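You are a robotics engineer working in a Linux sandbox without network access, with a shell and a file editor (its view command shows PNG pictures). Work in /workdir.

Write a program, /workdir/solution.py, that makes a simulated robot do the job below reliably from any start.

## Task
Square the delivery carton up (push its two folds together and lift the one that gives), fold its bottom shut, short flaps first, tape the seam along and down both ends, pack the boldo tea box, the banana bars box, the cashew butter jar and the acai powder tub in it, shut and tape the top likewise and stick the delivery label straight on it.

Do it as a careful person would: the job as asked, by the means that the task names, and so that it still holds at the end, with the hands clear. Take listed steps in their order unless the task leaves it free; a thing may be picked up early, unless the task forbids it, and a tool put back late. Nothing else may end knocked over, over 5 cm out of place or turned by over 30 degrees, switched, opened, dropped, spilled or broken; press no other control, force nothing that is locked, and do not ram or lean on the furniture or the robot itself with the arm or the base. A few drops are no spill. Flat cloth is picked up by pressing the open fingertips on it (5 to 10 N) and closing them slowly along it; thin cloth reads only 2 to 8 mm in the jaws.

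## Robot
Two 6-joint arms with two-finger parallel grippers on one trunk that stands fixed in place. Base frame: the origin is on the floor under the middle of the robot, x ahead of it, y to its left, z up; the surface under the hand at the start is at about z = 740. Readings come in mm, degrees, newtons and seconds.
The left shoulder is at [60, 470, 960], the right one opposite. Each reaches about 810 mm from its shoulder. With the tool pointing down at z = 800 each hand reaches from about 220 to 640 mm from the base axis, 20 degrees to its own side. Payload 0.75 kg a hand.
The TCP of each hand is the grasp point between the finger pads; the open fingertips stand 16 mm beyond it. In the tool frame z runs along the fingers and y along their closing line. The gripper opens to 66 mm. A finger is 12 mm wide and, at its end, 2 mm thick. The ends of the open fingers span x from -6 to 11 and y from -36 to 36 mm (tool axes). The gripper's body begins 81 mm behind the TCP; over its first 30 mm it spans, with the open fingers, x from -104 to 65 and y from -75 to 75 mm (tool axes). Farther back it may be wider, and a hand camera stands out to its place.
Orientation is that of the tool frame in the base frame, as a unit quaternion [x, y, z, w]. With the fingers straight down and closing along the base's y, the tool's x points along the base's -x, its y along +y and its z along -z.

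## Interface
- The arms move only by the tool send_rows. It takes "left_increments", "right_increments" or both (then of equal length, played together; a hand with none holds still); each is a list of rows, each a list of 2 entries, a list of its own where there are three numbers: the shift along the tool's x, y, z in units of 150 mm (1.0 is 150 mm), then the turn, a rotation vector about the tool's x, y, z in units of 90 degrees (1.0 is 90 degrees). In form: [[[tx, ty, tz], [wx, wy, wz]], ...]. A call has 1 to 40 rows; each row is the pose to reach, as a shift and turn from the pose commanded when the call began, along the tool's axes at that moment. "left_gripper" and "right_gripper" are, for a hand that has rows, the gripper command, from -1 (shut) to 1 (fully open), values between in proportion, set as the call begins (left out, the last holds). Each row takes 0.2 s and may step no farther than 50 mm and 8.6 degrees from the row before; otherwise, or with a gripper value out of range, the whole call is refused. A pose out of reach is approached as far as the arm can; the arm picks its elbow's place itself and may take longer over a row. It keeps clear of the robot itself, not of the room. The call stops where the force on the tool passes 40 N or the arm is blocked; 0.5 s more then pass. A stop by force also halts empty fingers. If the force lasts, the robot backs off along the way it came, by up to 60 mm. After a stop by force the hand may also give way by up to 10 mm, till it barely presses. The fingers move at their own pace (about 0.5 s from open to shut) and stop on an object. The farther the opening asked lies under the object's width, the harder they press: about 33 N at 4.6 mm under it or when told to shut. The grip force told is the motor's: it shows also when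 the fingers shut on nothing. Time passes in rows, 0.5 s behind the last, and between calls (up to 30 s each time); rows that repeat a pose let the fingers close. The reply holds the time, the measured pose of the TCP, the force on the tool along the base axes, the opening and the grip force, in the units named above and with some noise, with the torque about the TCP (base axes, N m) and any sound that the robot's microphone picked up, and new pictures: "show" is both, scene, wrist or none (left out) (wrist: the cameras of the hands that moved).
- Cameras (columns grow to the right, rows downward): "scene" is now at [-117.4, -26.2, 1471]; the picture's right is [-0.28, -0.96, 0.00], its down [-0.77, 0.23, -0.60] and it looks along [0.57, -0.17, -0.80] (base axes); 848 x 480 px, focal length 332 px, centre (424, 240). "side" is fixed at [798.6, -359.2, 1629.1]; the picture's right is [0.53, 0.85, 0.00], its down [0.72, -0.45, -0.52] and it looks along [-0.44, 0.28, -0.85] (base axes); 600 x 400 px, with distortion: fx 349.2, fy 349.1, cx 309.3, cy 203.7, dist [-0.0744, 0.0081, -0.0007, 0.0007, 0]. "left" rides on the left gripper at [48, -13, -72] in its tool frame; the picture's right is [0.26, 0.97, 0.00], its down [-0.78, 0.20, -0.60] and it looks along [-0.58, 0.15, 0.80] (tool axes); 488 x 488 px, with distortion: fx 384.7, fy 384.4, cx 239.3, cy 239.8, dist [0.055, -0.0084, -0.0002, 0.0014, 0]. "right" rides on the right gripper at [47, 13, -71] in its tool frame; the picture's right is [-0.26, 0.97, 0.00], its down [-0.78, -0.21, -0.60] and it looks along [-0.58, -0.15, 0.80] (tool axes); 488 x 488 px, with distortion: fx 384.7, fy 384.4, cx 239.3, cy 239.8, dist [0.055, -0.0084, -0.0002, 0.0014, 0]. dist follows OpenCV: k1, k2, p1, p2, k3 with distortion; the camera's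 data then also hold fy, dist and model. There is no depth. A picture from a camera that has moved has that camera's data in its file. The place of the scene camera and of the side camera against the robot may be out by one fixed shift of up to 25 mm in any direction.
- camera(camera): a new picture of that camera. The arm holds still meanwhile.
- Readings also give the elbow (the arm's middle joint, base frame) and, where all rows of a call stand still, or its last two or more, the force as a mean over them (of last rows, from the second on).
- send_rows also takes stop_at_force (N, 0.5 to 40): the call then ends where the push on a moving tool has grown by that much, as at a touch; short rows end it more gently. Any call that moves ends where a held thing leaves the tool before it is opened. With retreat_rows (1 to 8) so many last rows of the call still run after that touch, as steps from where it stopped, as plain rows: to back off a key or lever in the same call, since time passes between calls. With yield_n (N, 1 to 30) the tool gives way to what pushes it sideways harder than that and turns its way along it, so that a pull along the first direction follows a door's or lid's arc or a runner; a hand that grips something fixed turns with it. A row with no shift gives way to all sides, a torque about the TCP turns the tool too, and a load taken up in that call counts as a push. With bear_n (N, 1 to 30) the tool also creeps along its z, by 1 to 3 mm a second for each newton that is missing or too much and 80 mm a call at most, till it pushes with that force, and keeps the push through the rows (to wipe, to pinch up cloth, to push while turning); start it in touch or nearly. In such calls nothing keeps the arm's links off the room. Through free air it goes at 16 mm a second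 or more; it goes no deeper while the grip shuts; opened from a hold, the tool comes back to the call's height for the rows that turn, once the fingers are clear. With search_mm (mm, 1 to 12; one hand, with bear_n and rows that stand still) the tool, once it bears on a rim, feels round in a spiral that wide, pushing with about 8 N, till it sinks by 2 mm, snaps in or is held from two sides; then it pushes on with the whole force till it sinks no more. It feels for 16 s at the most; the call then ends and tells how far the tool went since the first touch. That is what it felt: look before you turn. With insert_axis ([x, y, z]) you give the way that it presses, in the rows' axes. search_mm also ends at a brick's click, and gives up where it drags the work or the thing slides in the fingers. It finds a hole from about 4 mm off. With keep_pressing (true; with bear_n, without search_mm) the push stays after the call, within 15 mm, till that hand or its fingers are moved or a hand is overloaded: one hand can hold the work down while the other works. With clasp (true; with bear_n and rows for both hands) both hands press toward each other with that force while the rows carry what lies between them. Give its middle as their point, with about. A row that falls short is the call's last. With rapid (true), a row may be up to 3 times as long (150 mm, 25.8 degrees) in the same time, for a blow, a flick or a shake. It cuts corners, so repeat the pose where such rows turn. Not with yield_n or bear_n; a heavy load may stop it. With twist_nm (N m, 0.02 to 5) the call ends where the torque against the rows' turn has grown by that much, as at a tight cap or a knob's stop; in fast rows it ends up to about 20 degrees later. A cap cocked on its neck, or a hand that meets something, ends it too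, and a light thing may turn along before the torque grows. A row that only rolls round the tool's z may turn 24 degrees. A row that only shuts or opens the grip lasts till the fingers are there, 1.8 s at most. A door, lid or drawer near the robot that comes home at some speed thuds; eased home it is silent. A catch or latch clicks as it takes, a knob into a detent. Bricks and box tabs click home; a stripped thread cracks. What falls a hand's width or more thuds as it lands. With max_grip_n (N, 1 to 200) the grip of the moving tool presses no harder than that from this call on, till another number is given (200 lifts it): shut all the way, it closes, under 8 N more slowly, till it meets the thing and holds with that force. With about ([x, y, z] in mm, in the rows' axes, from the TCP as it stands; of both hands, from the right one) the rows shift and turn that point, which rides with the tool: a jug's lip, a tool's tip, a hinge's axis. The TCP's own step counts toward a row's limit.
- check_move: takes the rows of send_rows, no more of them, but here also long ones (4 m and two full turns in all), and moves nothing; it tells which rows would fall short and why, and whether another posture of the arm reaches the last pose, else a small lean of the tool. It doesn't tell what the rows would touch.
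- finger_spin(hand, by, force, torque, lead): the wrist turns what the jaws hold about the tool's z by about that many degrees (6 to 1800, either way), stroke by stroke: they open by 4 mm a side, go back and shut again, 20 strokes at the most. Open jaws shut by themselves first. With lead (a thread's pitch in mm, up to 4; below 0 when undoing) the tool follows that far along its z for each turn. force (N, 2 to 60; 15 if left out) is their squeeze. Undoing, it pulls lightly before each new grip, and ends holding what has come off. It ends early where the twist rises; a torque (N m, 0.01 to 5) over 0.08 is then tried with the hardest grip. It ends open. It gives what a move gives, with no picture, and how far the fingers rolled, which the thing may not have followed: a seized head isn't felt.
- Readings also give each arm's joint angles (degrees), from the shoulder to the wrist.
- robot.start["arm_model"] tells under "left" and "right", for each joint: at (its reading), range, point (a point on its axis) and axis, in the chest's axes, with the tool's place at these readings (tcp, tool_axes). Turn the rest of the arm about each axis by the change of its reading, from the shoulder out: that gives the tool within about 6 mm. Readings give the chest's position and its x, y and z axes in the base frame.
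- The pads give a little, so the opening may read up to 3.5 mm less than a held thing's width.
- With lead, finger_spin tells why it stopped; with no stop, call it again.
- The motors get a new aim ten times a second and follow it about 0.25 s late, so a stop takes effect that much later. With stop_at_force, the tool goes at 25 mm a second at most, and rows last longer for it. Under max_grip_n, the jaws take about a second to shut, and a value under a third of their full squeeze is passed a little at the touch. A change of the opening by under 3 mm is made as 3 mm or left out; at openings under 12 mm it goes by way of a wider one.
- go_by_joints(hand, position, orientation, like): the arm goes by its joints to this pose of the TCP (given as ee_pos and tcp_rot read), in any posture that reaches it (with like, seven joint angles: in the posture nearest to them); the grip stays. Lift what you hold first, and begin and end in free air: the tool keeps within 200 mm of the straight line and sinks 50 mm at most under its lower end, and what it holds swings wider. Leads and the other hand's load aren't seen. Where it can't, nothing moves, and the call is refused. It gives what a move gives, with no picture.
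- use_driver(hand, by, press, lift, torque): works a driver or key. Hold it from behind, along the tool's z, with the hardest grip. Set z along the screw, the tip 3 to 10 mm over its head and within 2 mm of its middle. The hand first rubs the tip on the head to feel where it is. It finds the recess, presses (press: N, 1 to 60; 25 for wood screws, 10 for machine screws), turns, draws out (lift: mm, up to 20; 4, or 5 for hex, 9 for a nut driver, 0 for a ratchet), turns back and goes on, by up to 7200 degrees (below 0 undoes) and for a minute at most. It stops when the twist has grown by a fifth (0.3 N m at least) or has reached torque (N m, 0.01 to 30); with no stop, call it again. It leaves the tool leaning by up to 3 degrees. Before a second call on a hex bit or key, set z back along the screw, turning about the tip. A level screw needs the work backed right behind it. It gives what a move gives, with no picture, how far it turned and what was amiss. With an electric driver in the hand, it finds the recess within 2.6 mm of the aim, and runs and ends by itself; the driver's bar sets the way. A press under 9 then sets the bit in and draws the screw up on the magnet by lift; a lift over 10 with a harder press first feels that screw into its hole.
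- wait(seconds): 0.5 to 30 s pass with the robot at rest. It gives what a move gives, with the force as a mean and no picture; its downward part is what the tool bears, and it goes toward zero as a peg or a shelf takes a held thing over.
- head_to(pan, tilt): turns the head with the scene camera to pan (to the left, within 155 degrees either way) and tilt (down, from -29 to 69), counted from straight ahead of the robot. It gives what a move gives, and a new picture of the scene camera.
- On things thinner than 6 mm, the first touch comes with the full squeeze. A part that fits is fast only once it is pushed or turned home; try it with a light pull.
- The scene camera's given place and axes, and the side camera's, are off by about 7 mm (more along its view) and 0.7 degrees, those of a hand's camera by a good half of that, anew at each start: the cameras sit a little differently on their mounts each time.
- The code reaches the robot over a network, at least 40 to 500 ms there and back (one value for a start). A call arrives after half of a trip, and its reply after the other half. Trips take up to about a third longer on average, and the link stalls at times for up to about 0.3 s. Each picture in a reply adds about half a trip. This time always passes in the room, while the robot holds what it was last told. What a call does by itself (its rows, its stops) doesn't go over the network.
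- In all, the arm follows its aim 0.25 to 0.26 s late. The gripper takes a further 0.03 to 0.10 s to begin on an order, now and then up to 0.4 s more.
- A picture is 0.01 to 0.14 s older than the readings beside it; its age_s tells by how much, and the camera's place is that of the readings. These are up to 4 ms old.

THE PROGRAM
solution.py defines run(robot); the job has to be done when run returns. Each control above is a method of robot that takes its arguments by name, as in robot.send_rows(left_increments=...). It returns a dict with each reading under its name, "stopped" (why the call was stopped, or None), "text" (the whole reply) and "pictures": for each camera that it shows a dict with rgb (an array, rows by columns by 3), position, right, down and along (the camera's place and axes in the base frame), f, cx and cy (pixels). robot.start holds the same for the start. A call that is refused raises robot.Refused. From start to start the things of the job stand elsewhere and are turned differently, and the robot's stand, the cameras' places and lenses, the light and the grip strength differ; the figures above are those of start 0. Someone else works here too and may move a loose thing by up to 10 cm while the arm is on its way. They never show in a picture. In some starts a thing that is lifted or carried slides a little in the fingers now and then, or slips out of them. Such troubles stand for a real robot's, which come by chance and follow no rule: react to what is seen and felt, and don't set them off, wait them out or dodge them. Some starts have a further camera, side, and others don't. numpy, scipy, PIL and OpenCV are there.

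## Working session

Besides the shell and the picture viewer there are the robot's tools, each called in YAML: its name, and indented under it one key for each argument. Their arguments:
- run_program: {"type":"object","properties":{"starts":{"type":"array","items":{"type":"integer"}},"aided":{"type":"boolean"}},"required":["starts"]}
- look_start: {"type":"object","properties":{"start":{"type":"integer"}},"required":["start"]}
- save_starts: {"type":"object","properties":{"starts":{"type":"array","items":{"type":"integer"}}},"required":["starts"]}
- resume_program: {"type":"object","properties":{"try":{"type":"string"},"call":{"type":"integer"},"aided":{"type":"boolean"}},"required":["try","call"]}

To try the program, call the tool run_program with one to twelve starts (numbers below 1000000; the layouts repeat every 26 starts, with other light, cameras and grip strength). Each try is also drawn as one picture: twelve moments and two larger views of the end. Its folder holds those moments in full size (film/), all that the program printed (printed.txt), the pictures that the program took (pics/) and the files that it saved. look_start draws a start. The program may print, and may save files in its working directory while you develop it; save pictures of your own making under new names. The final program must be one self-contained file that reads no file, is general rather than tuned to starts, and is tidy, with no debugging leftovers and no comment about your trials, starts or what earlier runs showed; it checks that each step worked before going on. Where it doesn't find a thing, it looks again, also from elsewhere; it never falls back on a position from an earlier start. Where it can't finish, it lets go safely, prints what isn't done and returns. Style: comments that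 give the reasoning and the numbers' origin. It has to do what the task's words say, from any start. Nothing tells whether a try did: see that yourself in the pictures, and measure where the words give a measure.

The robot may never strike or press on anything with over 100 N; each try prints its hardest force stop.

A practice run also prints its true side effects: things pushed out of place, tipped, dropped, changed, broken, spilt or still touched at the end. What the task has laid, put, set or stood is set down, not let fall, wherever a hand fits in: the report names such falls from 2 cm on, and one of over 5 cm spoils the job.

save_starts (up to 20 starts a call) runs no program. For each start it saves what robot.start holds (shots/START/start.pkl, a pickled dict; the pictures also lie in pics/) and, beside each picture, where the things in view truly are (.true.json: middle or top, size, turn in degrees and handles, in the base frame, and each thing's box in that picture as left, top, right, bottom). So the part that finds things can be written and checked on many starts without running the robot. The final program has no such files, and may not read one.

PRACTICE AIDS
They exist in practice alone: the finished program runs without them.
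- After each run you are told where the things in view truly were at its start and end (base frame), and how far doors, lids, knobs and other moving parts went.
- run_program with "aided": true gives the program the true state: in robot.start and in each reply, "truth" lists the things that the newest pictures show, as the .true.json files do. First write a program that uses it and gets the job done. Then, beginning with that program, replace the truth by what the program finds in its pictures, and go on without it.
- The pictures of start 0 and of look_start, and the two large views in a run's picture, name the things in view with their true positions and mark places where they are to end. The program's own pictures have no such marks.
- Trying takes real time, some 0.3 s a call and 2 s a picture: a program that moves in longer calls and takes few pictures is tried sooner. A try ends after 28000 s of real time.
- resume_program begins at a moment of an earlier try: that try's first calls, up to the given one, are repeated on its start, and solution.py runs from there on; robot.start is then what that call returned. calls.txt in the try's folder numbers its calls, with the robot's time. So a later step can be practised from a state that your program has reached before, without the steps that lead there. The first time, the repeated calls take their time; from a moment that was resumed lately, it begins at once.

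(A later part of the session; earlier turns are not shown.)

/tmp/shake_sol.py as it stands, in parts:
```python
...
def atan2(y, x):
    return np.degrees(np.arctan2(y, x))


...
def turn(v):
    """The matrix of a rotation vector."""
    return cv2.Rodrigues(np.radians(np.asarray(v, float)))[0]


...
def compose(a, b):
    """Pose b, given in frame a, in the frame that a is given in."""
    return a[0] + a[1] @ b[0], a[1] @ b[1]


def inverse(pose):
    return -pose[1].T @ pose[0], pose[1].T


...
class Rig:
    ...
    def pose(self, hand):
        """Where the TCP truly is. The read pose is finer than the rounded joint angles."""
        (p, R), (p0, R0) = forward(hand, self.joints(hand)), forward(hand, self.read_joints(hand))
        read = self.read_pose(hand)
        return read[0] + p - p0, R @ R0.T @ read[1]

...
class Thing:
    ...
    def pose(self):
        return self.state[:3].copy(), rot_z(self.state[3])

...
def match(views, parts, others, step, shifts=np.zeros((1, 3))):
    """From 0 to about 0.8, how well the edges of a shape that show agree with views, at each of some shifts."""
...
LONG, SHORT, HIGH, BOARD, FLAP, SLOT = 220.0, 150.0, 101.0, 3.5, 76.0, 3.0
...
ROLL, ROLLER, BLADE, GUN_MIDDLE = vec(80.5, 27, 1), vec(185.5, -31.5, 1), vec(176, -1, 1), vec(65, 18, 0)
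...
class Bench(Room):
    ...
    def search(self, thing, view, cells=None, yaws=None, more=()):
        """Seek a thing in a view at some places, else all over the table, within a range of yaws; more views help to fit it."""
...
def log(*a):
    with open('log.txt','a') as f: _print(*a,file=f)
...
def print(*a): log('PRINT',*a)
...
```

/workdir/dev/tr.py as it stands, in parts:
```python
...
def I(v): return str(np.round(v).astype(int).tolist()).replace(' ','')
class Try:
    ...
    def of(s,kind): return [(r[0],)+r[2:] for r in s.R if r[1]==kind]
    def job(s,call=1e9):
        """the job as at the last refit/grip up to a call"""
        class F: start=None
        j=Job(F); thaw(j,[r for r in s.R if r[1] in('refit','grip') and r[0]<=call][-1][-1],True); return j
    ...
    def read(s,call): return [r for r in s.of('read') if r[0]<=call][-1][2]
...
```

```bash
cd /workdir && grep -n "stops so far\|heard" dev/dbg.py | head; sed -i "s#| grep -v '^    chose' |#| sed \"s/, 'stops so far[^']*'//\" | grep -v '^    chose\\\\|\\\\[.stops so far' |#" lg; cat lg; cd dev; F=1 P='run|edge|dip|dismount|touch|lean|upper|lower' python3 t3.py 4 6 10 12
```

```text
#!/bin/sh
# lg start from-pattern [lines] : part of the newest try's log at that start
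d=$(ls -d /workdir/runs/*_start$1 | tail -1); echo "--- $d"
sed -n "/$2/,\$p" $d/log.txt | sed "s/, 'stops so far[^']*'//" | grep -v '^    chose\|\[.stops so far' | sed "s/; the commanded pose is now the measured one//; s/'\] stopped.*//; s/<run_path>.//; s/ (the readings are from after the stop)//" | cut -c1-${W:-170} | head -${3:-30}
-- 4

 R R RR RRR run[-66,-2,13] h90 M14 o21.8 m[1,-1,-2]; R edge[-102,-3,13] h89 M18 o21.8 m[0,-1,-2]; dip[-97,-1,13] h9 M-26 o21.8 m[0,-1,-3]; dism[-132,-14,-4] h9 M29 o21.8 m[0,-1,-3]; touc[-125,-14,-8] h8 M40 o21.8 m[0,-1,-2]; R lean[-125,-14,-10] h8 M59 o21.8 m[1,-1,-2]; R uppe[-124,-15,-30] h9 M49 o21.8 m[2,-2,-5]; R lowe[-123,-16,-46] h9 M44 o21.8 m[3,-3,-6]; S 
 R R R RR RR run[-67,-4,14] h90 M27 o21.8 m[1,-2,-1]; R edge[-98,-4,14] h88 M13 o21.8 m[1,-2,-1]; dip[-96,-2,12] h17 M-11 o21.8 m[0,-1,-3]; dism[-128,-11,-3] h16 M29 o21.8 m[0,-1,-3]; touc[-122,-11,-7] h15 M51 o21.8 m[-1,-1,-3]; lean[-120,-10,-4] h14 M86 o21.8 m[-2,-1,-2]; uppe[-118,-12,-24] h20 M60 o21.8 m[1,-1,-2]; lean[-110,-14,4] h11 M101 o23.4 m[5,0,-2]; uppe[-107,-14,-9] h15 M65 o23.4 m[4,-1,-2]; lean[-106,-13,12] h8 M113 o24.6 m[6,1,-2]; uppe[-104,-12,4] h11 M85 o24.6 m[2,-1,-2]; lowe[-100,-13,-15] h17 M63 o24.6 m[3,0,-3]; S 
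 R R RR RR run[-66,-4,13] h90 M18 o21.8 m[1,-2,-2]; R edge[-99,-4,14] h88 M19 o21.8 m[1,-2,-2]; dip[-96,-3,13] h16 M-24 o21.8 m[0,-2,-4]; dism[-128,-14,-4] h16 M34 o21.8 m[1,-1,-3]; touc[-122,-13,-8] h16 M53 o21.8 m[0,-1,-2]; lean[-120,-13,-5] h14 M93 o21.8 m[-1,-2,-2]; uppe[-118,-15,-26] h20 M70 o21.8 m[1,-2,-5]; lean[-111,-14,1] h12 M104 o23.4 m[5,0,-3]; uppe[-109,-15,-10] h15 M76 o23.4 m[2,-1,-4]; lean[-106,-15,12] h9 M116 o24.6 m[6,0,-2]; uppe[-104,-13,2] h11 M84 o24.6 m[1,-1,-5]; lowe[-101,-14,-16] h17 M73 o24.6 m[3,-1,-4]; S 
 R R RR RR run[-67,-5,10] h90 M22 o21.8 m[0,-2,-6]; R edge[-98,-3,10] h88 M16 o21.8 m[2,-2,0]; R dip[-91,-2,12] h16 M-22 o21.8 m[0,-1,-3]; dism[-125,-14,-4] h16 M27 o21.8 m[0,-2,-3]; touc[-118,-13,-9] h15 M55 o21.8 m[0,-1,-2]; lean[-116,-13,-5] h14 M85 o21.8 m[-1,-2,-2]; uppe[-114,-15,-28] h21 M61 o21.8 m[2,-1,-5]; lean[-107,-14,3] h11 M99 o23.4 m[4,0,-3]; uppe[-105,-15,-13] h15 M73 o23.4 m[3,-2,-6]; lean[-102,-15,12] h8 M110 o24.6 m[5,0,-4]; uppe[-100,-14,1] h11 M77 o24.6 m[1,-1,-5]; lowe[-96,-15,-18] h17 M63 o24.6 m[3,-1,-6]; S
-- 6

 R R RR RR run[-66,-4,11] h90 M18 o21.8 m[-1,-2,-4]; R edge[-99,-5,11] h88 M9 o21.8 m[0,-1,-4]; dip[-97,-1,12] h9 M-18 o21.8 m[0,-1,-4]; dism[-131,-17,-2] h9 M31 o21.8 m[1,-1,-2]; touc[-128,-17,-9] h9 M40 o22.0 m[-3,-2,-3]; lean[-124,-17,-10] h8 M60 o22.0 m[1,-1,-3]; uppe[-123,-18,-27] h8 M45 o22.0 m[2,-2,-3]; lean[-119,-21,-10] h8 M96 o22.4 m[5,-2,-3]; uppe[-119,-19,-21] h6 M48 o22.4 m[4,-1,-3]; lean[-116,-19,-5] h6 M98 o23.1 m[7,-1,-4]; uppe[-115,-19,-12] h4 M58 o23.1 m[5,-1,-2]; lowe[-115,-19,-31] h4 M45 o23.1 m[6,-1,-4]; S 
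 R R RR RR run[-66,0,13] h90 M25 o21.8 m[2,0,-2]; R edge[-100,-3,13] h89 M14 o21.8 m[1,-2,-3]; dip[-96,-1,14] h9 M-23 o21.8 m[1,0,-2]; dism[-139,-13,-4] h9 M33 o21.8 m[0,0,-3]; touc[-128,-13,-8] h8 M40 o21.8 m[4,1,-2]; R lean[-128,-12,-8] h8 M51 o22.0 m[0,-1,-1]; uppe[-126,-13,-27] h8 M51 o22.0 m[2,0,-3]; lowe[-125,-13,-44] h8 M51 o22.0 m[3,-1,-4]; S 
 RR R RR RR run[-67,-3,12] h90 M25 o21.8 m[1,-1,-4]; R edge[-100,-4,11] h88 M14 o21.8 m[0,-1,-4]; dip[-97,-3,12] h9 M-28 o21.8 m[-1,-3,-4]; dism[-140,-15,-4] h9 M28 o22.0 m[0,-1,-3]; R touc[-130,-14,-9] h9 M38 o22.0 m[2,0,-3]; lean[-130,-14,-9] h8 M65 o22.0 m[2,-1,-1]; R uppe[-130,-14,-27] h8 M47 o22.0 m[2,-1,-3]; R lowe[-130,-16,-44] h9 M48 o22.0 m[3,-2,-4]; S 
 R R RR RR run[-67,-7,7] h90 M18 o21.8 m[0,-2,-8]; R edge[-101,-3,7] h89 M20 o21.8 m[-1,-1,-1]; R dip[-91,-5,10] h15 M-15 o21.8 m[-1,-3,-3]; dism[-125,-15,-5] h15 M23 o21.8 m[0,-1,-3]; touc[-119,-11,-7] h14 M42 o22.0 m[0,0,0]; lean[-117,-13,-5] h13 M72 o22.0 m[0,-1,-1]; uppe[-115,-14,-27] h20 M61 o22.0 m[2,-1,-3]; lean[-107,-15,0] h11 M88 o23.8 m[6,0,-4]; uppe[-106,-15,-9] h13 M69 o23.5 m[2,-1,-4]; lean[-103,-16,9] h7 M107 o24.6 m[6,-1,-6]; uppe[-101,-15,2] h10 M66 o24.6 m[2,-1,-5]; lowe[-97,-14,-15] h15 M60 o24.6 m[4,-1,-3]; S 
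 R R RR RR run[-67,-4,11] h90 M18 o21.8 m[-1,-1,-4]; R edge[-100,-5,11] h88 M24 o21.8 m[0,-2,-4]; dip[-96,-2,12] h15 M-19 o21.8 m[0,-1,-4]; dism[-131,-13,-3] h15 M30 o21.8 m[0,-1,-1]; touc[-122,-13,-7] h15 M43 o21.8 m[2,0,0]; lean[-120,-12,-3] h13 M70 o22.0 m[1,0,-1]; uppe[-119,-14,-25] h19 M59 o22.0 m[3,-1,-4]; lean[-111,-14,4] h10 M96 o23.5 m[7,1,-2]; uppe[-109,-14,-10] h14 M62 o23.5 m[4,0,-5]; lean[-107,-16,11] h7 M95 o24.4 m[8,0,-4]; uppe[-105,-14,0] h10 M71 o24.4 m[4,-1,-6]; lowe[-101,-16,-18] h16 M56 o24.4 m[6,-1,-6]; S 
 R R RR RR run[-66,-4,11] h90 M22 o21.8 m[1,-1,-4]; R edge[-98,-2,11] h88 M18 o21.8 m[2,-1,-1]; R dip[-93,-2,13] h15 M-25 o21.8 m[0,-1,-2]; dism[-129,-14,-4] h15 M26 o21.8 m[0,-1,-2]; touc[-122,-11,-7] h14 M49 o21.8 m[0,1,-1]; lean[-120,-10,-4] h13 M73 o22.0 m[0,1,0]; uppe[-119,-14,-27] h20 M60 o22.0 m[1,0,-4]; lean[-110,-16,-1] h11 M96 o23.5 m[6,-1,-6]; uppe[-108,-15,-12] h14 M65 o23.5 m[3,-1,-6]; lean[-105,-16,9] h7 M104 o24.9 m[8,0,-5]; uppe[-103,-14,4] h9 M84 o24.9 m[2,-2,-5]; lowe[-100,-15,-12] h15 M58 o24.9 m[3,-1,-3]; S
-- 10

 R R RR RRR run[-67,-1,18] h90 M21 o21.8 m[1,-1,3]; R edge[-100,1,18] h88 M20 o21.8 m[0,-1,3]; dip[-97,-1,14] h9 M-27 o21.8 m[0,-1,-4]; dism[-132,-3,-4] h9 M33 o21.8 m[0,-1,-2]; R touc[-130,-2,-10] h9 M52 o21.8 m[-4,-2,-3]; lean[-128,-1,-7] h7 M73 o22.0 m[-4,-2,-2]; R uppe[-127,-4,-30] h8 M53 o22.3 m[-1,-2,-5]; lowe[-126,-4,-43] h8 M70 o22.3 m[-1,-3,-5]; S
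-- 12

 R R RR RR run[-67,-2,17] h90 M22 o21.6 m[2,-2,1]; R edge[-95,-2,17] h88 M8 o21.6 m[3,-2,2]; dip[-96,0,13] h9 M-26 o21.6 m[1,0,-3]; dism[-134,-16,-4] h9 M33 o21.6 m[1,-1,-2]; R touc[-130,-15,-8] h9 M49 o21.6 m[-2,-2,-1]; lean[-129,-14,-9] h8 M59 o21.6 m[-2,-1,-2]; R uppe[-128,-15,-30] h9 M52 o21.6 m[0,-1,-3]; R lowe[-128,-17,-46] h9 M57 o21.6 m[1,-2,-3]; S 
 R R RR RR run[-65,0,19] h90 M26 o21.6 m[2,-2,4]; R edge[-101,-3,20] h89 M23 o21.6 m[0,-1,0]; R dip[-102,-2,14] h15 M-11 o21.6 m[-1,-2,-3]; dism[-137,-1,-3] h15 M33 o21.6 m[0,-1,-2]; touc[-131,-2,-8] h15 M54 o21.6 m[-1,-1,-2]; R lean[-130,-2,-7] h14 M79 o21.6 m[-1,-2,-2]; R uppe[-129,-3,-27] h21 M66 o21.6 m[0,-2,-3]; R lowe[-124,-3,-35] h24 M71 o22.3 m[1,-1,-2]; S
```

```bash
cd /workdir && W=170 ./lg 4 '== 11' 75 | grep -v "^  ! .*\[\] None" | cut -c1-150
```

```text
--- /workdir/runs/083_start4
== 11 tape the top #710 t1023 real 1967
    see carton [714, 715] 0.39 [424,-142,843,-27,85,49,88,49,90] d[0,0,0,0,-3,-3,0,-3,0]
  #716 t1032 over L m[-1,0,-1] F[-6,4,2] o66 
  #718 t1034 near L m[0,-1,0] F[1,-1,5] o66 
  #720 t1036 press L m[-2,5,-6] F[-5,3,22] o66 C[460,-73,792] y-27 t90 W87 B:89,?,90,90 T:90,90,90,90 
    see carton [721] 0.59 [424,-144,843,-27,90,91,90,89,90] d[-1,-1,0,1,0,1,0,-1,0]
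    see tape gun [722] 0.74 [358,-636,766,12] d[3,-1,0,0]
    see tape gun [724, 725] 0.68 [358,-636,766,11] d[0,1,0,0]
  #726 t1043 over R m[-1,0,0] F[1,-2,2] o45 
  #728 t1044 down R m[-1,-1,0] F[1,-1,5] o45 C[460,-73,792] y-27 t90 W87 B:89,?,90,90 T:90,90,90,90 
  #731 t1050 up R m[-1,0,0] F[0,0,-11] o22 C[460,-73,792] y-27 t90 W87 B:89,?,90,90 T:90,90,90,90 
    grip [ 1.2 -0.1  1.4] [-0.   4.7 -0. ]
  #737 t1065 behind R m[-2,0,-4] F[1,1,0] o22 C[460,-73,792] y-27 t90 W87 B:89,?,90,90 T:90,90,90,90 
  ! 739 send_rows ['heard: rip'] None
  #740 t1068 stick R m[-1,-1,2] F[8,1,-13] o24 C[460,-73,792] y-28 t90 W87 B:89,?,90,90 T:90,90,90,90 
  ! 741 send_rows ['heard: rip'] None
  #742 t1070 climb R m[-2,0,6] F[8,1,-10] o25 C[460,-73,792] y-28 t90 W87 B:89,?,90,90 T:90,90,90,90 
  ! 743 send_rows ['heard: rip'] None
  #744 t1071 ease R m[-1,-1,0] F[14,7,-9] o22 C[460,-73,792] y-28 t90 W87 B:89,?,90,90 T:90,90,90,90 
  #746 t1074 mount R m[1,0,1] F[10,8,-9] o22 C[460,-73,792] y-28 t90 W87 B:89,?,90,90 T:90,90,90,90 
  ! 747 send_rows ['heard: rip, rip'] None
  #748 t1076 begin R m[1,-2,-1] F[9,7,1] o22 C[460,-73,792] y-28 t90 W87 B:89,?,90,90 T:90,90,90,90 
  #750 t1078 away L m[-1,1,2] F[2,-1,-7] o66 C[460,-73,792] y-28 t90 W87 B:89,?,90,90 T:90,90,90,90 
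  ! 752 send_rows ['heard: rip, rip'] None
  #753 t1086 run R m[1,-2,-1] F[5,7,2] o22 C[460,-73,792] y-28 t90 W87 B:89,?,?,90 T:90,90,90,90 
  ! 754 send_rows ['heard: rip'] None
  #755 t1088 edge R m[1,-2,-1] F[4,7,1] o22 C[460,-73,792] y-28 t90 W87 B:89,?,90,? T:90,90,90,90 
  #757 t1092 dip R m[0,-1,-3] F[3,-6,3] o22 C[460,-73,792] y-28 t90 W87 B:89,?,90,90 T:90,90,90,90 
    see carton [758] 0.52 [424,-143,843,-27,90,90,90,87,90] d[0,1,0,0,0,-1,0,-2,0]
  #763 t1101 press L m[-7,-1,-6] F[-8,5,22] o66 C[462,-77,792] y-28 t90 W87 B:89,?,90,90 T:90,90,90,90 
    see carton [764] 0.53 [423,-152,843,-25,90,89,90,85,90] d[-1,-9,0,2,0,-1,0,-2,0]
  #766 t1105 dismount R m[0,-1,-3] F[0,-3,2] o22 C[462,-77,792] y-28 t90 W87 B:89,?,90,90 T:90,90,90,90 
  #768 t1106 touch R m[-1,-1,-3] F[-6,2,1] o22 C[462,-77,792] y-28 t90 W87 B:89,?,90,90 T:90,90,90,90 
  #770 t1107 lean R m[-2,-1,-2] F[-8,2,1] o22 C[463,-77,792] y-28 t90 W87 B:89,?,90,90 T:90,90,90,90 
  #772 t1108 upper R m[1,-1,-2] F[-8,6,-14] o22 C[463,-77,792] y-28 t90 W87 B:89,?,90,90 T:90,90,90,90 
  #774 t1110 lean R m[5,-1,-2] F[-1,-5,2] o23 C[463,-77,792] y-28 t90 W87 B:89,?,90,90 T:90,90,90,90 
  #776 t1111 upper R m[4,-1,-2] F[-8,6,-14] o23 C[463,-77,792] y-28 t90 W87 B:89,?,90,90 T:90,90,90,90 
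  #778 t1112 lean R m[6,0,-2] F[-3,-5,1] o25 C[463,-77,792] y-28 t90 W87 B:89,?,90,90 T:90,90,90,90 
  #780 t1114 upper R m[2,-1,-2] F[-9,6,-15] o25 C[463,-77,792] y-28 t90 W87 B:89,?,90,90 T:90,90,90,90 
  #782 t1115 lower R m[3,0,-3] F[-7,5,-15] o25 C[463,-77,792] y-28 t90 W87 B:89,?,90,90 T:90,90,90,90 
  #784 t1116 cut0 R m[1,-1,-2] F[-6,7,-14] o25 C[463,-77,792] y-28 t90 W87 B:89,?,90,90 T:90,90,90,90 
  #786 t1118 cut1 R m[9,-1,-3] F[-4,8,-13] o25 C[463,-77,792] y-28 t90 W87 B:89,?,90,90 T:90,90,90,90 
  #788 t1119 cut2 R m[10,-1,-3] F[-1,9,-14] o25 C[463,-77,792] y-28 t90 W87 B:89,?,90,90 T:90,90,90,90 
  #790 t1120 cut3 R m[8,-1,-4] F[-1,8,-13] o25 C[463,-77,792] y-28 t90 W87 B:89,?,90,90 T:90,90,90,90 
  #792 t1121 cut4 R m[1,0,1] F[-3,1,2] o24 C[463,-77,792] y-28 t90 W87 B:89,?,90,90 T:90,90,90,90 
  ! 793 send_rows ['heard: snap'] None
  #794 t1124 away R m[-1,-1,-6] F[1,1,-13] o24 C[463,-77,792] y-28 t90 W87 B:89,?,90,90 T:90,90,90,90 
  #796 t1125 away L m[-1,0,2] F[1,-1,-5] o66 C[463,-77,792] y-28 t90 W87 B:89,?,90,90 T:90,90,90,90 
  #804 t1148 down R m[2,0,2] F[6,-5,-4] o22 C[463,-77,792] y-28 t90 
  #807 t1150 up R m[-1,0,1] F[-1,1,-6] o45 C[463,-77,792] y-28 t90 
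    see carton [808] 0.57 [426,-147,843,-27,90,90,90,84,90] d[3,5,0,-2,0,0,0,-1,0]
  EXC Trouble: the tape did not take from end to end < tape:2237 < go:2507
  RECOVER
    see leaflet [811] 0.59 [650,-292,736,4] d[0,0,0,0]
    see label feeder [811] 0.55 [603,94,737,18] d[0,0,0,0]
    see carton [811] 0.58 [426,-147,843,-27,90,89,90,88,90] d[0,0,0,0,0,-1,0,-2,0]
    see tape gun [811] 0.72 [365,-635,766,12] d[4,0,0,0]
    see carton [811] 0.57 [425,-147,843,-27,90,89,90,86,90] d[0,0,0,0,0,0,0,-2,0]
== 11 tape the top #811 t1154 real 2297
    see carton [818, 819] 0.41 [426,-147,843,-27,90,89,90,87,90] d[1,0,0,0,0,0,0,1,0]
  #820 t1168 over L m[0,-1,5] F[-9,7,-2] o66 
  #823 t1171 near L m[1,0,0] F[2,-1,5] o66 
  #825 t1173 press L m[-1,5,-6] F[-5,3,24] o66 C[463,-77,792] y-28 t90 W87 B:89,?,90,90 T:90,90,90,90 
    see carton [826] 0.54 [426,-147,843,-27,90,90,90,88,90] d[0,-1,0,0,0,0,0,-2,0]
    see tape gun [827] 0.74 [367,-634,766,12] d[1,0,0,0]
    see tape gun [830, 831] 0.67 [367,-635,766,12] d[0,0,0,0]
  #832 t1179 over R m[1,1,-1] F[1,0,2] o45 
  #835 t1181 down R m[-1,-2,0] F[3,-2,4] o45 C[463,-77,792] y-28 t90 W87 B:89,?,90,90 T:90,90,90,90 
  #838 t1187 up R m[-1,-1,0] F[8,-13,-12] o22 C[463,-77,792] y-28 t90 W87 B:89,?,90,90 T:90,90,90,90 
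    grip [ 1.  -0.   1.7] [-0.4  0.6  0.1]
  #844 t1202 behind R m[-1,-1,-4] F[1,0,0] o22 C[463,-77,792] y-28 t90 W87 B:89,?,90,90 T:90,90,90,90 
  ! 846 send_rows ['heard: rip'] None
  #847 t1204 stick R m[-1,-1,1] F[11,4,-13] o24 C[463,-77,792] y-28 t90 W87 B:89,?,90,90 T:90,90,90,90 
  ! 848 send_rows ['heard: rip'] None
  #849 t1206 climb R m[-2,-1,3] F[7,1,-13] o25 C[463,-77,792] y-28 t90 W87 B:89,?,90,90 T:90,90,90,90 
```

```bash
cd /workdir && cat dev/pics.py; ls runs/083_start4/pics | sed -n '/^7[67]/p' | tr '\n' ' '; sed -n 1,200p dev/dbg.py
```

```text
"""pics.py try:call[,call] .. : the carton in those pictures"""
from tr import *
ims=[]; S=int(os.environ.get('S',380))
for a in sys.argv[1:]:
  n,cs=a.split(':'); T=Try(n if '_' in n else int(n))
  for c in cs.split(','):
    c=pickle.load(open(f'{T.d}/{c}.pkl','rb'))[1] if c[0]=='c' else int(c)
    c=max(r[0] for r in T.of('view') if r[0]<=c); j=T.job(max(c,T.of('refit')[0][0])); v=T.view(c,j); t={t.name.split()[-1]:t for t in [j.carton,j.gun,j.feeder]}[os.environ.get('T','carton')]
    if v.name!='scene': ims.append(cv2.resize(v.rgb[::-1,::-1,::-1],(S,S))); continue
    m=v.project(t.state[:3]+vec(0,0,float(os.environ.get('UP',0)))); k=S/float(os.environ.get('B',200))
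    a=cv2.warpAffine(np.ascontiguousarray(v.rgb[:,:,::-1]),np.array([[k,0,S/2-k*m[0]],[0,k,S/2-k*m[1]]]),(S,S),flags=cv2.INTER_CUBIC); cv2.putText(a,f'{n}:{c}',(4,16),0,.6,(255,0,255),2); ims.append(a)
show(ims,int(os.environ.get('N',4)))
761_scene.json 761_scene.png 763_scene.json 763_scene.png 765_scene.json 765_scene.png 767_scene.json 767_scene.png 770_scene.json 770_scene.png 772_scene.json 772_scene.png 774_scene.json 774_scene.png 775_scene.json 775_scene.png 

# ================= development only
import os,pickle,signal,sys,threading,time,base64,zlib,traceback,io
np.set_printoptions(precision=1, suppress=True, linewidth=170)
DRY=globals().get('DRY',False); T0=time.time(); CALLS=[0]; RIG=[]; TRUTH={}; FRESH={}
def watchdog(seconds):
    def bite():
        threading.Event().wait(seconds); log('WATCHDOG'); os._exit(3)
    threading.Thread(target=bite,daemon=True).start(); signal.alarm(int(seconds)+30)
def log(*a):
    with open('log.txt','a') as f: _print(*a,file=f)
_print=print
def print(*a): log('PRINT',*a)
def dump(*a):
    if not DRY:
        with open('trace.pkl','ab') as f: pickle.dump((CALLS[0],)+a,f)
def I(v): return str(np.round(v).astype(int).tolist()).replace(' ','')
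def tsum():
    T={n.replace('delivery carton','C').strip():t for n,t in FRESH.items()}; s=''
    if 'C' in T: s+='C%s y%d t%d '%(I(T['C']['centre']),T['C']['yaw'],T['C']['tilt'])
    for w in('left','right'):
        if 'C %s wall'%w in T: s+='W%d '%(T['C %s wall'%w]['now']); break
    for e in('bottom','top'):
        a=[(str(int(T['C %s %s flap'%(w,e)]['now'])) if 'C %s %s flap'%(w,e) in T else '?') for w in('left','right','front','back')]
        if set(a)-{'?','0'}: s+=e[0].upper()+':'+','.join(a)+' '
    return s
def patch(cls):
    def deco(f):
        old=getattr(cls,f.__name__); setattr(cls,f.__name__,lambda self,*a,**k:f(old,self,*a,**k))
    return deco
class Dev:
  @patch(Rig)
  def call(old,self,name,**a):
    try: r=old(self,name,**a)
    except self.robot.Refused as e: log('  ! refused',name,str(e)[:300]); raise
    CALLS[0]+=1
    odd=[l for l in r['text'].split('\n') if l and not l.startswith(('left_','right_','time_s','chest','head pan','taken','left joints allow','right joints allow'))]
    if odd or r['stopped']: log('  !',CALLS[0],name,odd,r['stopped'])
    if r.get('truth'):
        FRESH.clear(); FRESH.update({t['name']:t for t in r['truth']}); TRUTH.update(FRESH); dump('truth',dict(FRESH))
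    if 'time_s' in r: dump('read',r['time_s'],{h:dict(q=self.arms[h].q,pose=self.pose(h),F=r[h+'_ft_force'],M=r[h+'_moment'],o=self.opening(h)) for h in HANDS})
    return r
  @patch(Bench)
  def shoot(old,self,camera):
    v=old(self,camera); v.id=CALLS[0]; dump('view',camera,v.joints,v.openings); return v
  @patch(Bench)
  def calibrate(old,self):
    r=old(self); dump('cal',self.errors,self.whites); log('  zeros',[a.zero for a in self.arms.values()]); return r
  @patch(Bench)
  def refit(old,self,thing,views,*a,**k):
    dump('refit',thing.name,[v.id for v in views],freeze(self)); s=thing.state.copy(); ok=old(self,thing,views,*a,**k)
    dump('fitted',thing.name,thing.state.copy(),ok)
    if not DRY: log('    see',thing.name,[v.id for v in views][:3],'%.2f'%match(views,thing.parts,self.screens(thing),mark_step(thing))[0],I(thing.state),'d'+I(thing.state-s) if ok else 'NO')
    return ok
  @patch(Job)
  def check_gun(old,self,hand='right'):
    g=self.held[hand][1]; dump('grip',hand,freeze(self)); r=old(self); d=compose(inverse(g),self.held[hand][1]); log('    grip',d[0],turn_of(d[1])); return r
  @patch(Room)
  def do(old,self,names,*ways):
    for n in names.split():
        old(self,n,*ways); FRESH.clear()
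        if SNAP and not DRY and n not in('over','near'): self.shoot('scene')
        if not DRY: log('  #%d t%.0f %s'%(CALLS[0],self.now['time_s'],n),*['%s m%s F%s o%.0f'%(w.hand[0].upper(),I(w.frame[1].T@self.miss(w.hand)),I(w.frame[1].T@self.now[w.hand+'_ft_force']),self.opening(w.hand)) for w in ways],tsum())
  @patch(Room)
  def route(old,self,hand,goal,opening,slack=0):
    if slack: log('    SLACK',hand,slack)
    return old(self,hand,goal,opening,slack)
  @patch(Room)
  def choose(old,self,hand,ways,thing=None,opening=None,skip=(),**k):
    seen=[]; t=time.time()
    def spy():
        for w in ways: seen.append(w); yield w
    try: w=old(self,hand,spy(),thing,opening,skip,**k)
    except Trouble:
        LAST[:]=self,hand,seen,thing,thing and thing.state.copy(),opening,skip; raise
    log('    chose',hand[0].upper(),list(w.legs)[1:3],[i for i,v in enumerate(seen) if v is w.legs],'gap %.0f'%self.judge(w,self.gauge(hand,opening,skip))[0],I(w.start)); return w
LAST=[]
def why():
    self,hand,ways,thing,state,opening,skip=LAST; g=self.gauge(hand,opening,skip)
    if thing: thing.state=state
    W=[w for legs in ways for b in(1,-1) for w in [Way(hand,legs,thing,opening,b)] if all(posture(hand,p,b) is not None for p in w.poses())]
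    J=[self.judge(w,g)[0] for w in W]; log('  WHY',hand,ways and list(ways[0]),len(W),'reachable of',len(ways),np.round(sorted(J)[-6:]))
    if J and max(J)>-1e9:
        w=W[int(np.argmax(J))]; S=self.swept(w); log('    [',*[n+I([g(posture(hand,p,w.bend)) for p in w.poses(n)]) for n in w.legs])
        log('   ',{n:round(v) for n,v in [(t.name,gap_between(S,t.parts)) for t in self.things if t not in skip]+[('table',gap_between(S,self.obstacles()[:1])),('stand',gap_between(S,STAND))]+[(h,gap_of_spheres(S,self.body(h)(self.arms[h].q))) for h in HANDS if h!=hand] if v<12})
    elif ways:
        w=Way(hand,ways[0],thing)
        for b in(1,-1): log('   ',[(n,round(norm(p[0]-p[1][:,2]*HAND-SHOULDER[hand]))) if posture(hand,p,b) is None else I(posture(hand,p,b)[3:]) for n in w.legs for p in w.poses(n)])
def freeze(job):
    things={t.name:t for t in [job.table,job.carton,job.gun,job.feeder,job.leaflet,job.label,job.hanging_label,*job.berths]}
    class P(pickle.Pickler):
        def persistent_id(s,o):
            if isinstance(o,Thing): return 'T'+o.name
            if callable(o) and globals().get(getattr(o,'__name__',None)) is o and getattr(o,'__module__',None)==__name__: return 'G'+o.__name__
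    f=io.BytesIO()
    P(f).dump(({k:v for k,v in vars(job).items() if k not in('robot','now','berths','dice')},{n:{k:v for k,v in vars(t).items() if getattr(v,'__name__','')!='<lambda>'} for n,t in things.items()},{k:v for k,v in job.now.items() if k.startswith(HANDS)}))
    return f.getvalue()
def thaw(job,b,now=False):
    things={t.name:t for t in [job.table,job.carton,job.gun,job.feeder,job.leaflet,job.label,job.hanging_label,*job.berths]}
    class U(pickle.Unpickler):
        def persistent_load(s,i): return things.get(i[1:],job.table) if i[0]=='T' else globals()[i[1:]]
    a,b,c=U(io.BytesIO(b)).load(); vars(job).update(a)
    for n,d in b.items(): vars(things[n]).update(d)
    if now: job.now=c
def trace_back():
    L=traceback.format_exc(chain=False).splitlines(); log('  EXC',L[-1][:300],'<',' < '.join(l.split(', in ')[-1]+':'+l.split('line ')[1].split(',')[0] for l in L[::-1] if l.startswith('  File') and 'lambda' not in l))
    if 'no room or reach' in L[-1] and LAST: why()
class Done(BaseException): pass
class Dev2:
  @patch(Job)
  def recover(old,job):
    if DRY or globals().get('ONCE'): raise Done
    log('  RECOVER')
    try: old(job)
    except Exception: trace_back(); raise
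  @patch(Job)
  def stages(old,job):
    RIG[:]=[job]; first=0
    if 'RESUME' in globals():
        first,CALLS[0],b=min(map(pickle.loads,pickle.loads(zlib.decompress(base64.b64decode(RESUME)))),key=lambda c:thaw(job,c[2],True) or sum(norm(vec(*job.now[h+'_joint angles'])-job.robot.start[h+'_joint angles']) for h in HANDS))
        thaw(job,b); job.now=job.robot.start
    def wrapped(k,name,stage):
        def go():
            if k>=UPTO: raise Done
            log('== %d %s #%d t%.0f real %.0f'%(k,name,CALLS[0],job.now['time_s'],time.time()-T0))
            if not os.path.exists('ck%d.pkl'%k): pickle.dump((k,CALLS[0],freeze(job)),open('ck%d.pkl'%k,'wb'))
            try: stage()
            except Exception: trace_back(); raise
        return name,go
    return [wrapped(k,*s) for k,s in enumerate(old(job))][first:]
_run=run
def run(robot):
    watchdog(LIMIT)
    try: _run(robot)
    except Done: pass
    except Trouble: pass
    except Exception: trace_back()
    log('END #%d t%.0f real %.0f'%(CALLS[0],RIG[0].now['time_s'],time.time()-T0))
    open('end.pkl','wb').write(freeze(RIG[0]))
    if not DRY:
        for c in('scene','left','right'): RIG[0].shoot(c)
        robot.head_to(pan=150,tilt=0)
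```

```bash
cd /workdir/dev && B=150 S=480 N=4 python3 pics.py 4:363,367,768,772 12:715,719 1:808,812
```

```text
(no output)
```

View /workdir/v/a.png

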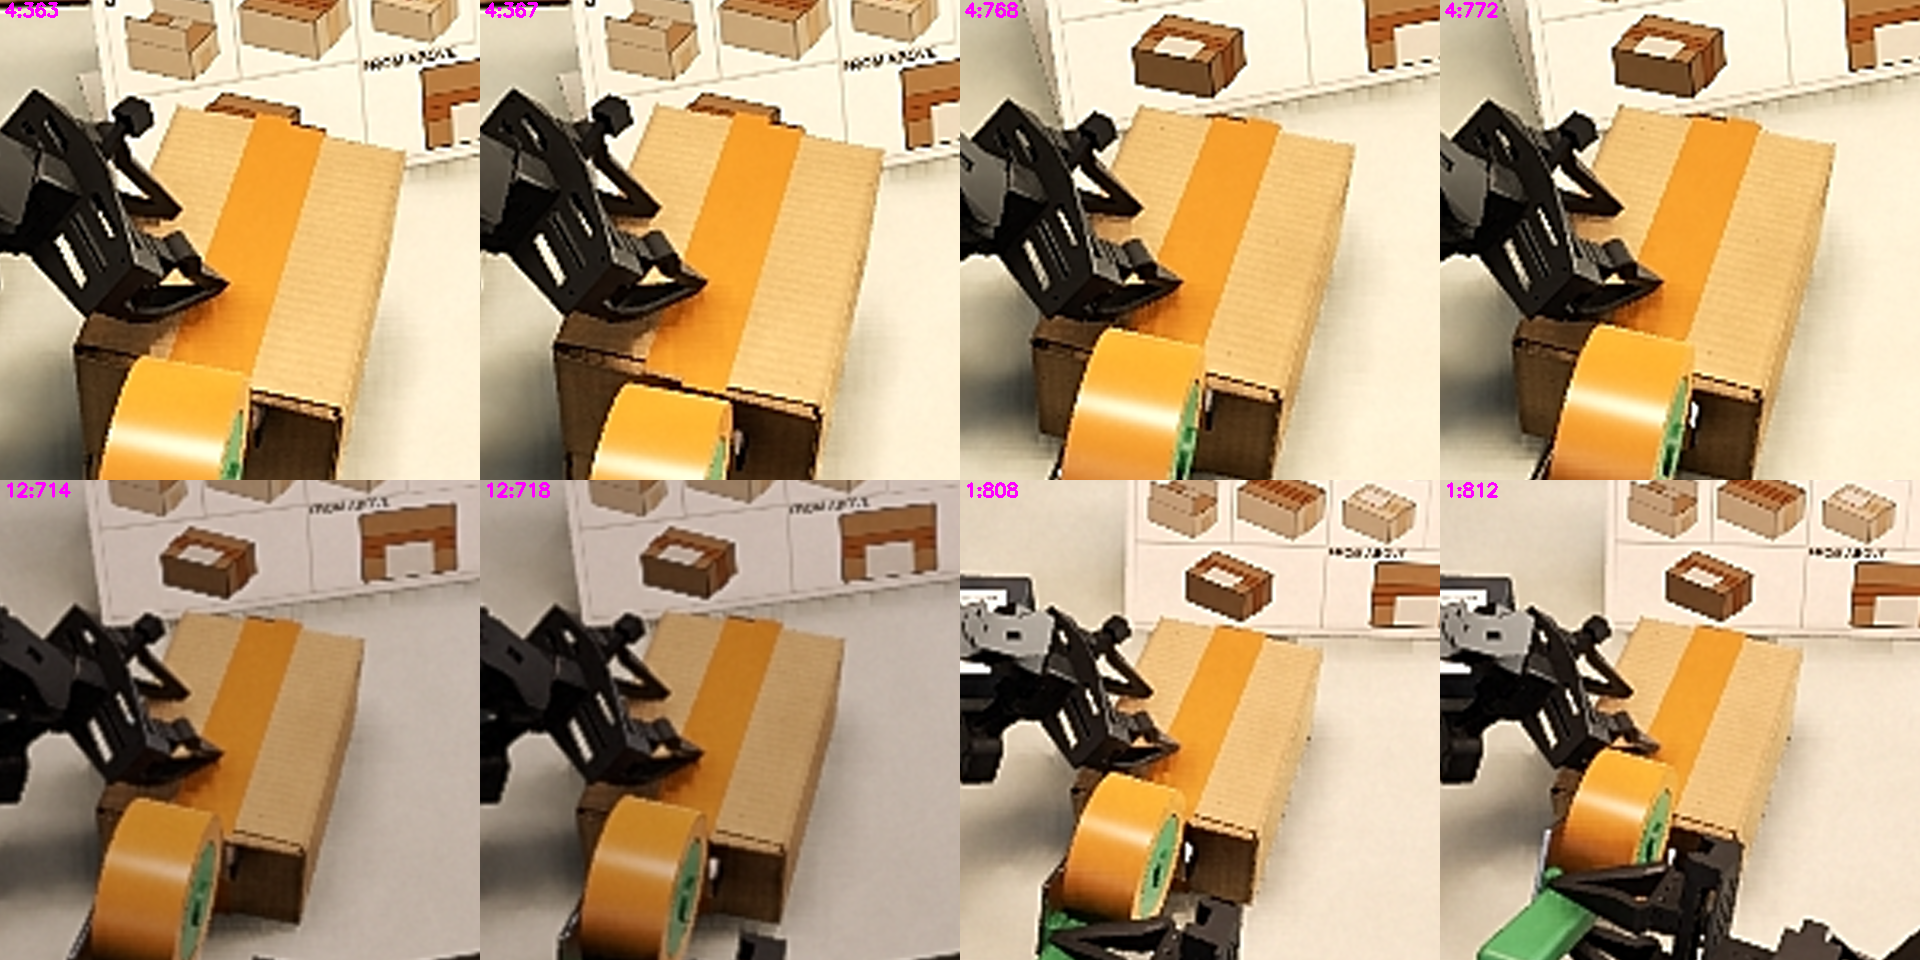

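```bash
cd /workdir/dev && cat > t4.py <<'E'
"""t4.py try.. : the gun's axis against the near wall"""
from tr import *
import re
for n in sys.argv[1:]:
    T=Try(n if '_' in n else int(n)); L=open(T.d+'/log.txt').read().split('\n'); k=0; out=[]; on=False
    for l in L:
        if l.startswith('    grip'):
            d=np.array(re.findall(r'-?[\d.]+',l),float); c=[g for g in T.of('grip') if g[0]>last][0][0]; j=T.job(c); grip=compose(j.held['right'][1],(d[:3],turn(d[3:]))); out.append('\n%s:%d g%s'%(n,c,I(d))); on=False
        m=re.match(r'  #(\d+) t\d+ (\w+) ',l)
        if m: last=int(m[1])
        if 'heard' in l and on: out.append(''.join(w[0] for w in re.findall('rip|snap',l)).upper())
        if m and m[2]=='dismount': on=True; cnt=0
        if m and m[2]=='away': on=False
        if m and on and m[2] in('touch','upper') and cnt<2:
            cnt+=1
            r=T.read(int(m[1]))['right']; p,R=compose(inverse(j.carton.pose),compose(r['pose'],grip)); W=re.search(r' W(\d+)',l)
            out.append('%s%s h%d y%.1f r%.1f M%s'%(m[2][:2],I(p+R@ROLLER-Z*BOARD/2),atan2(-R[2,0],R[0,0]),atan2(R[0,2],-R[1,2]),atan2(R[2,2],-R[1,2]),I(100*(j.carton.pose[1].T@r['M'])))+(W[0] if W and cnt==2 else ''))
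    print(*out,end='')
E
python3 t4.py 4 6 10 12 1 13 19 7
```

```text
4:328 g[-1,0,0,0,0,0] to[-125,-14,-8] h8 y1.5 r0.5 M[-34,40,4] R R up[-124,-15,-30] h9 y1.2 r0.6 M[-31,50,-8] W87 R S 
4:734 g[1,0,1,0,5,0] to[-122,-11,-7] h15 y1.5 r0.1 M[-37,51,-12] up[-118,-12,-24] h20 y1.2 r0.3 M[22,60,15] W87 S 
4:841 g[1,0,2,0,1,0] to[-122,-13,-8] h16 y1.7 r0.0 M[-35,53,-4] up[-118,-15,-26] h20 y1.8 r0.7 M[-34,70,-15] W87 S 
4:946 g[0,0,1,0,2,0] to[-118,-13,-9] h15 y2.2 r0.1 M[16,56,-6] up[-114,-15,-28] h21 y1.9 r0.6 M[-38,61,0] W87 S
6:297 g[-2,0,3,0,1,0] to[-128,-17,-9] h9 y2.5 r0.3 M[-29,40,-7] up[-123,-18,-27] h8 y2.0 r0.4 M[-21,45,8] W87 S 
6:399 g[1,0,3,0,6,0] to[-128,-13,-8] h8 y2.2 r0.2 M[-26,41,-11] R up[-126,-13,-27] h8 y2.5 r0.4 M[-32,51,-6] W87 S 
6:497 g[-2,0,2,0,1,0] R to[-130,-14,-9] h9 y2.0 r0.2 M[-31,38,-8] R up[-130,-14,-27] h8 y2.2 r0.6 M[-33,47,-7] W87 R S 
6:907 g[-1,0,3,0,1,0] to[-119,-11,-7] h14 y2.7 r-0.0 M[-32,42,-19] up[-115,-14,-27] h20 y2.4 r0.4 M[-15,61,-5] W87 S 
6:1016 g[-1,0,1,0,0,0] to[-122,-13,-7] h15 y2.1 r0.3 M[-28,44,-10] up[-119,-14,-25] h19 y2.2 r0.7 M[-17,60,-2] W87 S 
6:1122 g[-2,0,2,0,0,0] to[-122,-11,-7] h14 y2.5 r0.1 M[-28,50,-4] up[-119,-14,-27] h20 y2.3 r0.6 M[-27,61,4] W87 S
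10:250 g[1,0,0,0,1,0] R to[-130,-2,-10] h9 y1.5 r0.4 M[-21,52,-9] R up[-127,-4,-30] h8 y1.0 r0.8 M[-13,53,-4] W87 S
12:269 g[0,0,-1,0,0,0] R to[-130,-15,-8] h9 y2.2 r0.2 M[-23,49,1] R up[-128,-15,-30] h9 y2.2 r0.6 M[-24,53,-9] W87 R S 
12:680 g[2,0,0,0,0,0] to[-131,-2,-8] h15 y0.1 r0.2 M[26,55,-3] R R up[-129,-3,-27] h21 y-0.1 r0.4 M[-9,67,10] W87 R S
1:318 g[2,0,0,0,3,0] to[-131,-6,-6] h8 y-0.5 r0.0 M[-33,52,-7] R R up[-125,-7,-17] h5 y-0.8 r0.5 M[-33,57,5] W88 R S 
1:769 g[1,0,0,0,4,0] R to[-123,0,-4] h13 y-0.3 r0.1 M[-39,65,-2] R up[-109,-1,-12] h14 y-1.2 r0.4 M[34,58,-1] W88 S
13:285 g[1,0,1,0,1,0] R to[-129,-13,-9] h9 y1.9 r0.3 M[-29,49,-7] R up[-127,-14,-29] h9 y1.8 r0.7 M[-31,52,-8] W87 R S 
13:716 g[1,0,0,0,0,0] to[-126,-12,-7] h15 y2.5 r0.2 M[-33,54,-10] R R up[-124,-14,-28] h21 y2.1 r0.5 M[-40,72,-5] W87
19:241 g[1,0,0,0,0,0] to[-128,-4,-9] h9 y0.0 r0.4 M[-28,50,-1] R R up[-126,-4,-29] h9 y0.0 r0.3 M[-22,56,-10] W87 R S 
19:657 g[0,0,2,0,0,0] to[-123,-3,-7] h16 y-0.2 r0.6 M[-26,53,-1] R R up[-120,-4,-26] h20 y-0.0 r0.8 M[-25,67,-8] W87 R S
7:339 g[1,0,1,0,4,0] to[-131,-11,-10] h9 y0.4 r0.0 M[-18,50,-11] R R up[-129,-12,-30] h9 y0.4 r0.3 M[-15,53,-13] W87 R S 
7:750 g[1,0,1,0,-4,0] to[-128,-1,-7] h15 y-0.4 r0.6 M[-24,59,-6] R R up[-125,-3,-29] h21 y-0.9 r0.9 M[-21,80,-1] W87 R SR S
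```

```bash
cd /workdir/dev && cat tr.py | head -50; python3 - <<'E'
from tr import *
T=Try(4)
for c,_,d in [(r[0],0,r[1]) for r in T.of('truth') if r[0] in (772,)]:
    for n,t in d.items():
        if 'gun' in n or 'carton' in n: print(n,{k:v for k,v in t.items() if k not in('name','box')})
E
```

```text
"""reading a try's trace"""
from pv import *
DRY=True; exec(open('/workdir/dev/dbg.py').read().split('def freeze')[1].split('def trace_back')[0].join(['import io\ndef freeze','']))
def I(v): return str(np.round(v).astype(int).tolist()).replace(' ','')
class Try:
    def __init__(s,name):
        if isinstance(name,int): name=sorted(glob.glob(f'/workdir/runs/*_start{name}'))[-1]
        s.d=d=name if '/' in name else '/workdir/runs/'+name; s.R=[]; f=open(d+'/trace.pkl','rb')
        while f.peek(1): s.R.append(pickle.load(f))
        s.cal=next((r[2:] for r in s.R if r[1]=='cal'),None)
    def of(s,kind): return [(r[0],)+r[2:] for r in s.R if r[1]==kind]
    def job(s,call=1e9):
        """the job as at the last refit/grip up to a call"""
        class F: start=None
        j=Job(F); thaw(j,[r for r in s.R if r[1] in('refit','grip') and r[0]<=call][-1][-1],True); return j
    def view(s,id,j=None):
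        _,cam,q,o=[r for r in s.of('view') if r[0]==id][0]; ids=[r[0] for r in s.of('view') if r[1]==cam]; f=sorted(glob.glob(f'{s.d}/pics/*_{cam}.png'),key=lambda f:int(f.split('/')[-1].split('_')[0]))[ids.index(id)-len(ids)-(cam=='scene')][:-4]; c=json.load(open(f+'.json')); c['rgb']=cv2.imread(f+'.png')[:,:,::-1].copy()
        v=View(cam,c,q,o); v.id=id; return (j or s.job()).develop(v)
    def truth(s,call=1e9):
        T={}
        for c,t in s.of('truth'):
            if c<=call: T.update(t)
        return T
    def read(s,call): return [r for r in s.of('read') if r[0]<=call][-1][2]
def show(ims,n=4):
    cv2.imwrite('/workdir/v/a.png',grid(ims,min(n,len(ims))))
if os.path.exists('/workdir/v/a.png'): os.remove('/workdir/v/a.png')
delivery carton {'centre': [463.0, -77.0, 792.0], 'size': [220.0, 101.0, 4.0], 'yaw': -28.0, 'tilt': 90, 'foot_top_z': [742.0, 843.0]}
delivery carton inside {'top': [427.0, -145.0, 748.0], 'size': [208.0, 138.0], 'yaw': -28.0}
delivery carton front top flap {'centre': [445.0, -111.0, 843.0], 'handles': [[431.0, -137.0, 843.0]], 'moves': 'turns', 'axis': [0.88, -0.47, 0.0], 'pivot': [463.0, -77.0, 843.0], 'now': 90.3, 'shut_open': [90.0, 0.0]}
delivery carton left top flap {'centre': [365.0, -111.0, 839.0], 'handles': [[392.0, -124.0, 839.0]], 'moves': 'turns', 'axis': [0.43, 0.9, 0.0], 'pivot': [331.0, -94.0, 839.0], 'now': 90.0, 'shut_open': [90.0, 0.0]}
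green tape gun {'centre': [211.0, -54.0, 916.0], 'size': [307.0, 125.0, 58.0], 'yaw': -26.0, 'tilt': 90, 'foot_top_z': [801.0, 1032.0], 'handles': [[127.0, -13.0, 936.0]]}
delivery carton back top flap {'centre': [414.0, -182.0, 843.0], 'handles': [[428.0, -156.0, 843.0]], 'moves': 'turns', 'axis': [-0.88, 0.47, 0.0], 'pivot': [397.0, -216.0, 843.0], 'now': 90.3, 'shut_open': [90.0, 0.0]}
delivery carton left wall {'centre': [331.0, -94.0, 792.0], 'moves': 'turns', 'axis': [0.0, 0.0, -1.0], 'pivot': [300.0, -163.0, 792.0], 'now': 87.5, 'shut_open': [90.0, 0.0]}
delivery carton right top flap {'centre': [494.0, -182.0, 839.0], 'handles': [[467.0, -170.0, 839.0]], 'moves': 'turns', 'axis': [-0.43, -0.9, 0.0], 'pivot': [529.0, -199.0, 839.0], 'now': 90.0, 'shut_open': [90.0, 0.0]}
delivery carton front bottom flap {'centre': [445.0, -111.0, 742.0], 'handles': [[399.0, -121.0, 742.0]], 'moves': 'turns', 'axis': [-0.88, 0.47, 0.0], 'pivot': [463.0, -77.0, 742.0], 'now': 90.0, 'shut_open': [90.0, 0.0]}
delivery carton left bottom flap {'centre': [365.0, -111.0, 745.0], 'handles': [[382.0, -145.0, 745.0]], 'moves': 'turns', 'axis': [-0.43, -0.9, 0.0], 'pivot': [331.0, -94.0, 746.0], 'now': 89.7, 'shut_open': [90.0, 0.0]}
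delivery carton back wall {'centre': [397.0, -216.0, 792.0], 'moves': 'turns', 'axis': [0.0, 0.0, -1.0], 'pivot': [495.0, -266.0, 792.0], 'now': 92.5, 'shut_open': [90.0, 0.0]}
delivery carton back bottom flap {'centre': [414.0, -182.0, 742.0], 'handles': [[460.0, -173.0, 742.0]], 'moves': 'turns', 'axis': [0.88, -0.47, 0.0], 'pivot': [397.0, -216.0, 742.0], 'now': 90.0, 'shut_open': [90.0, 0.0]}
```

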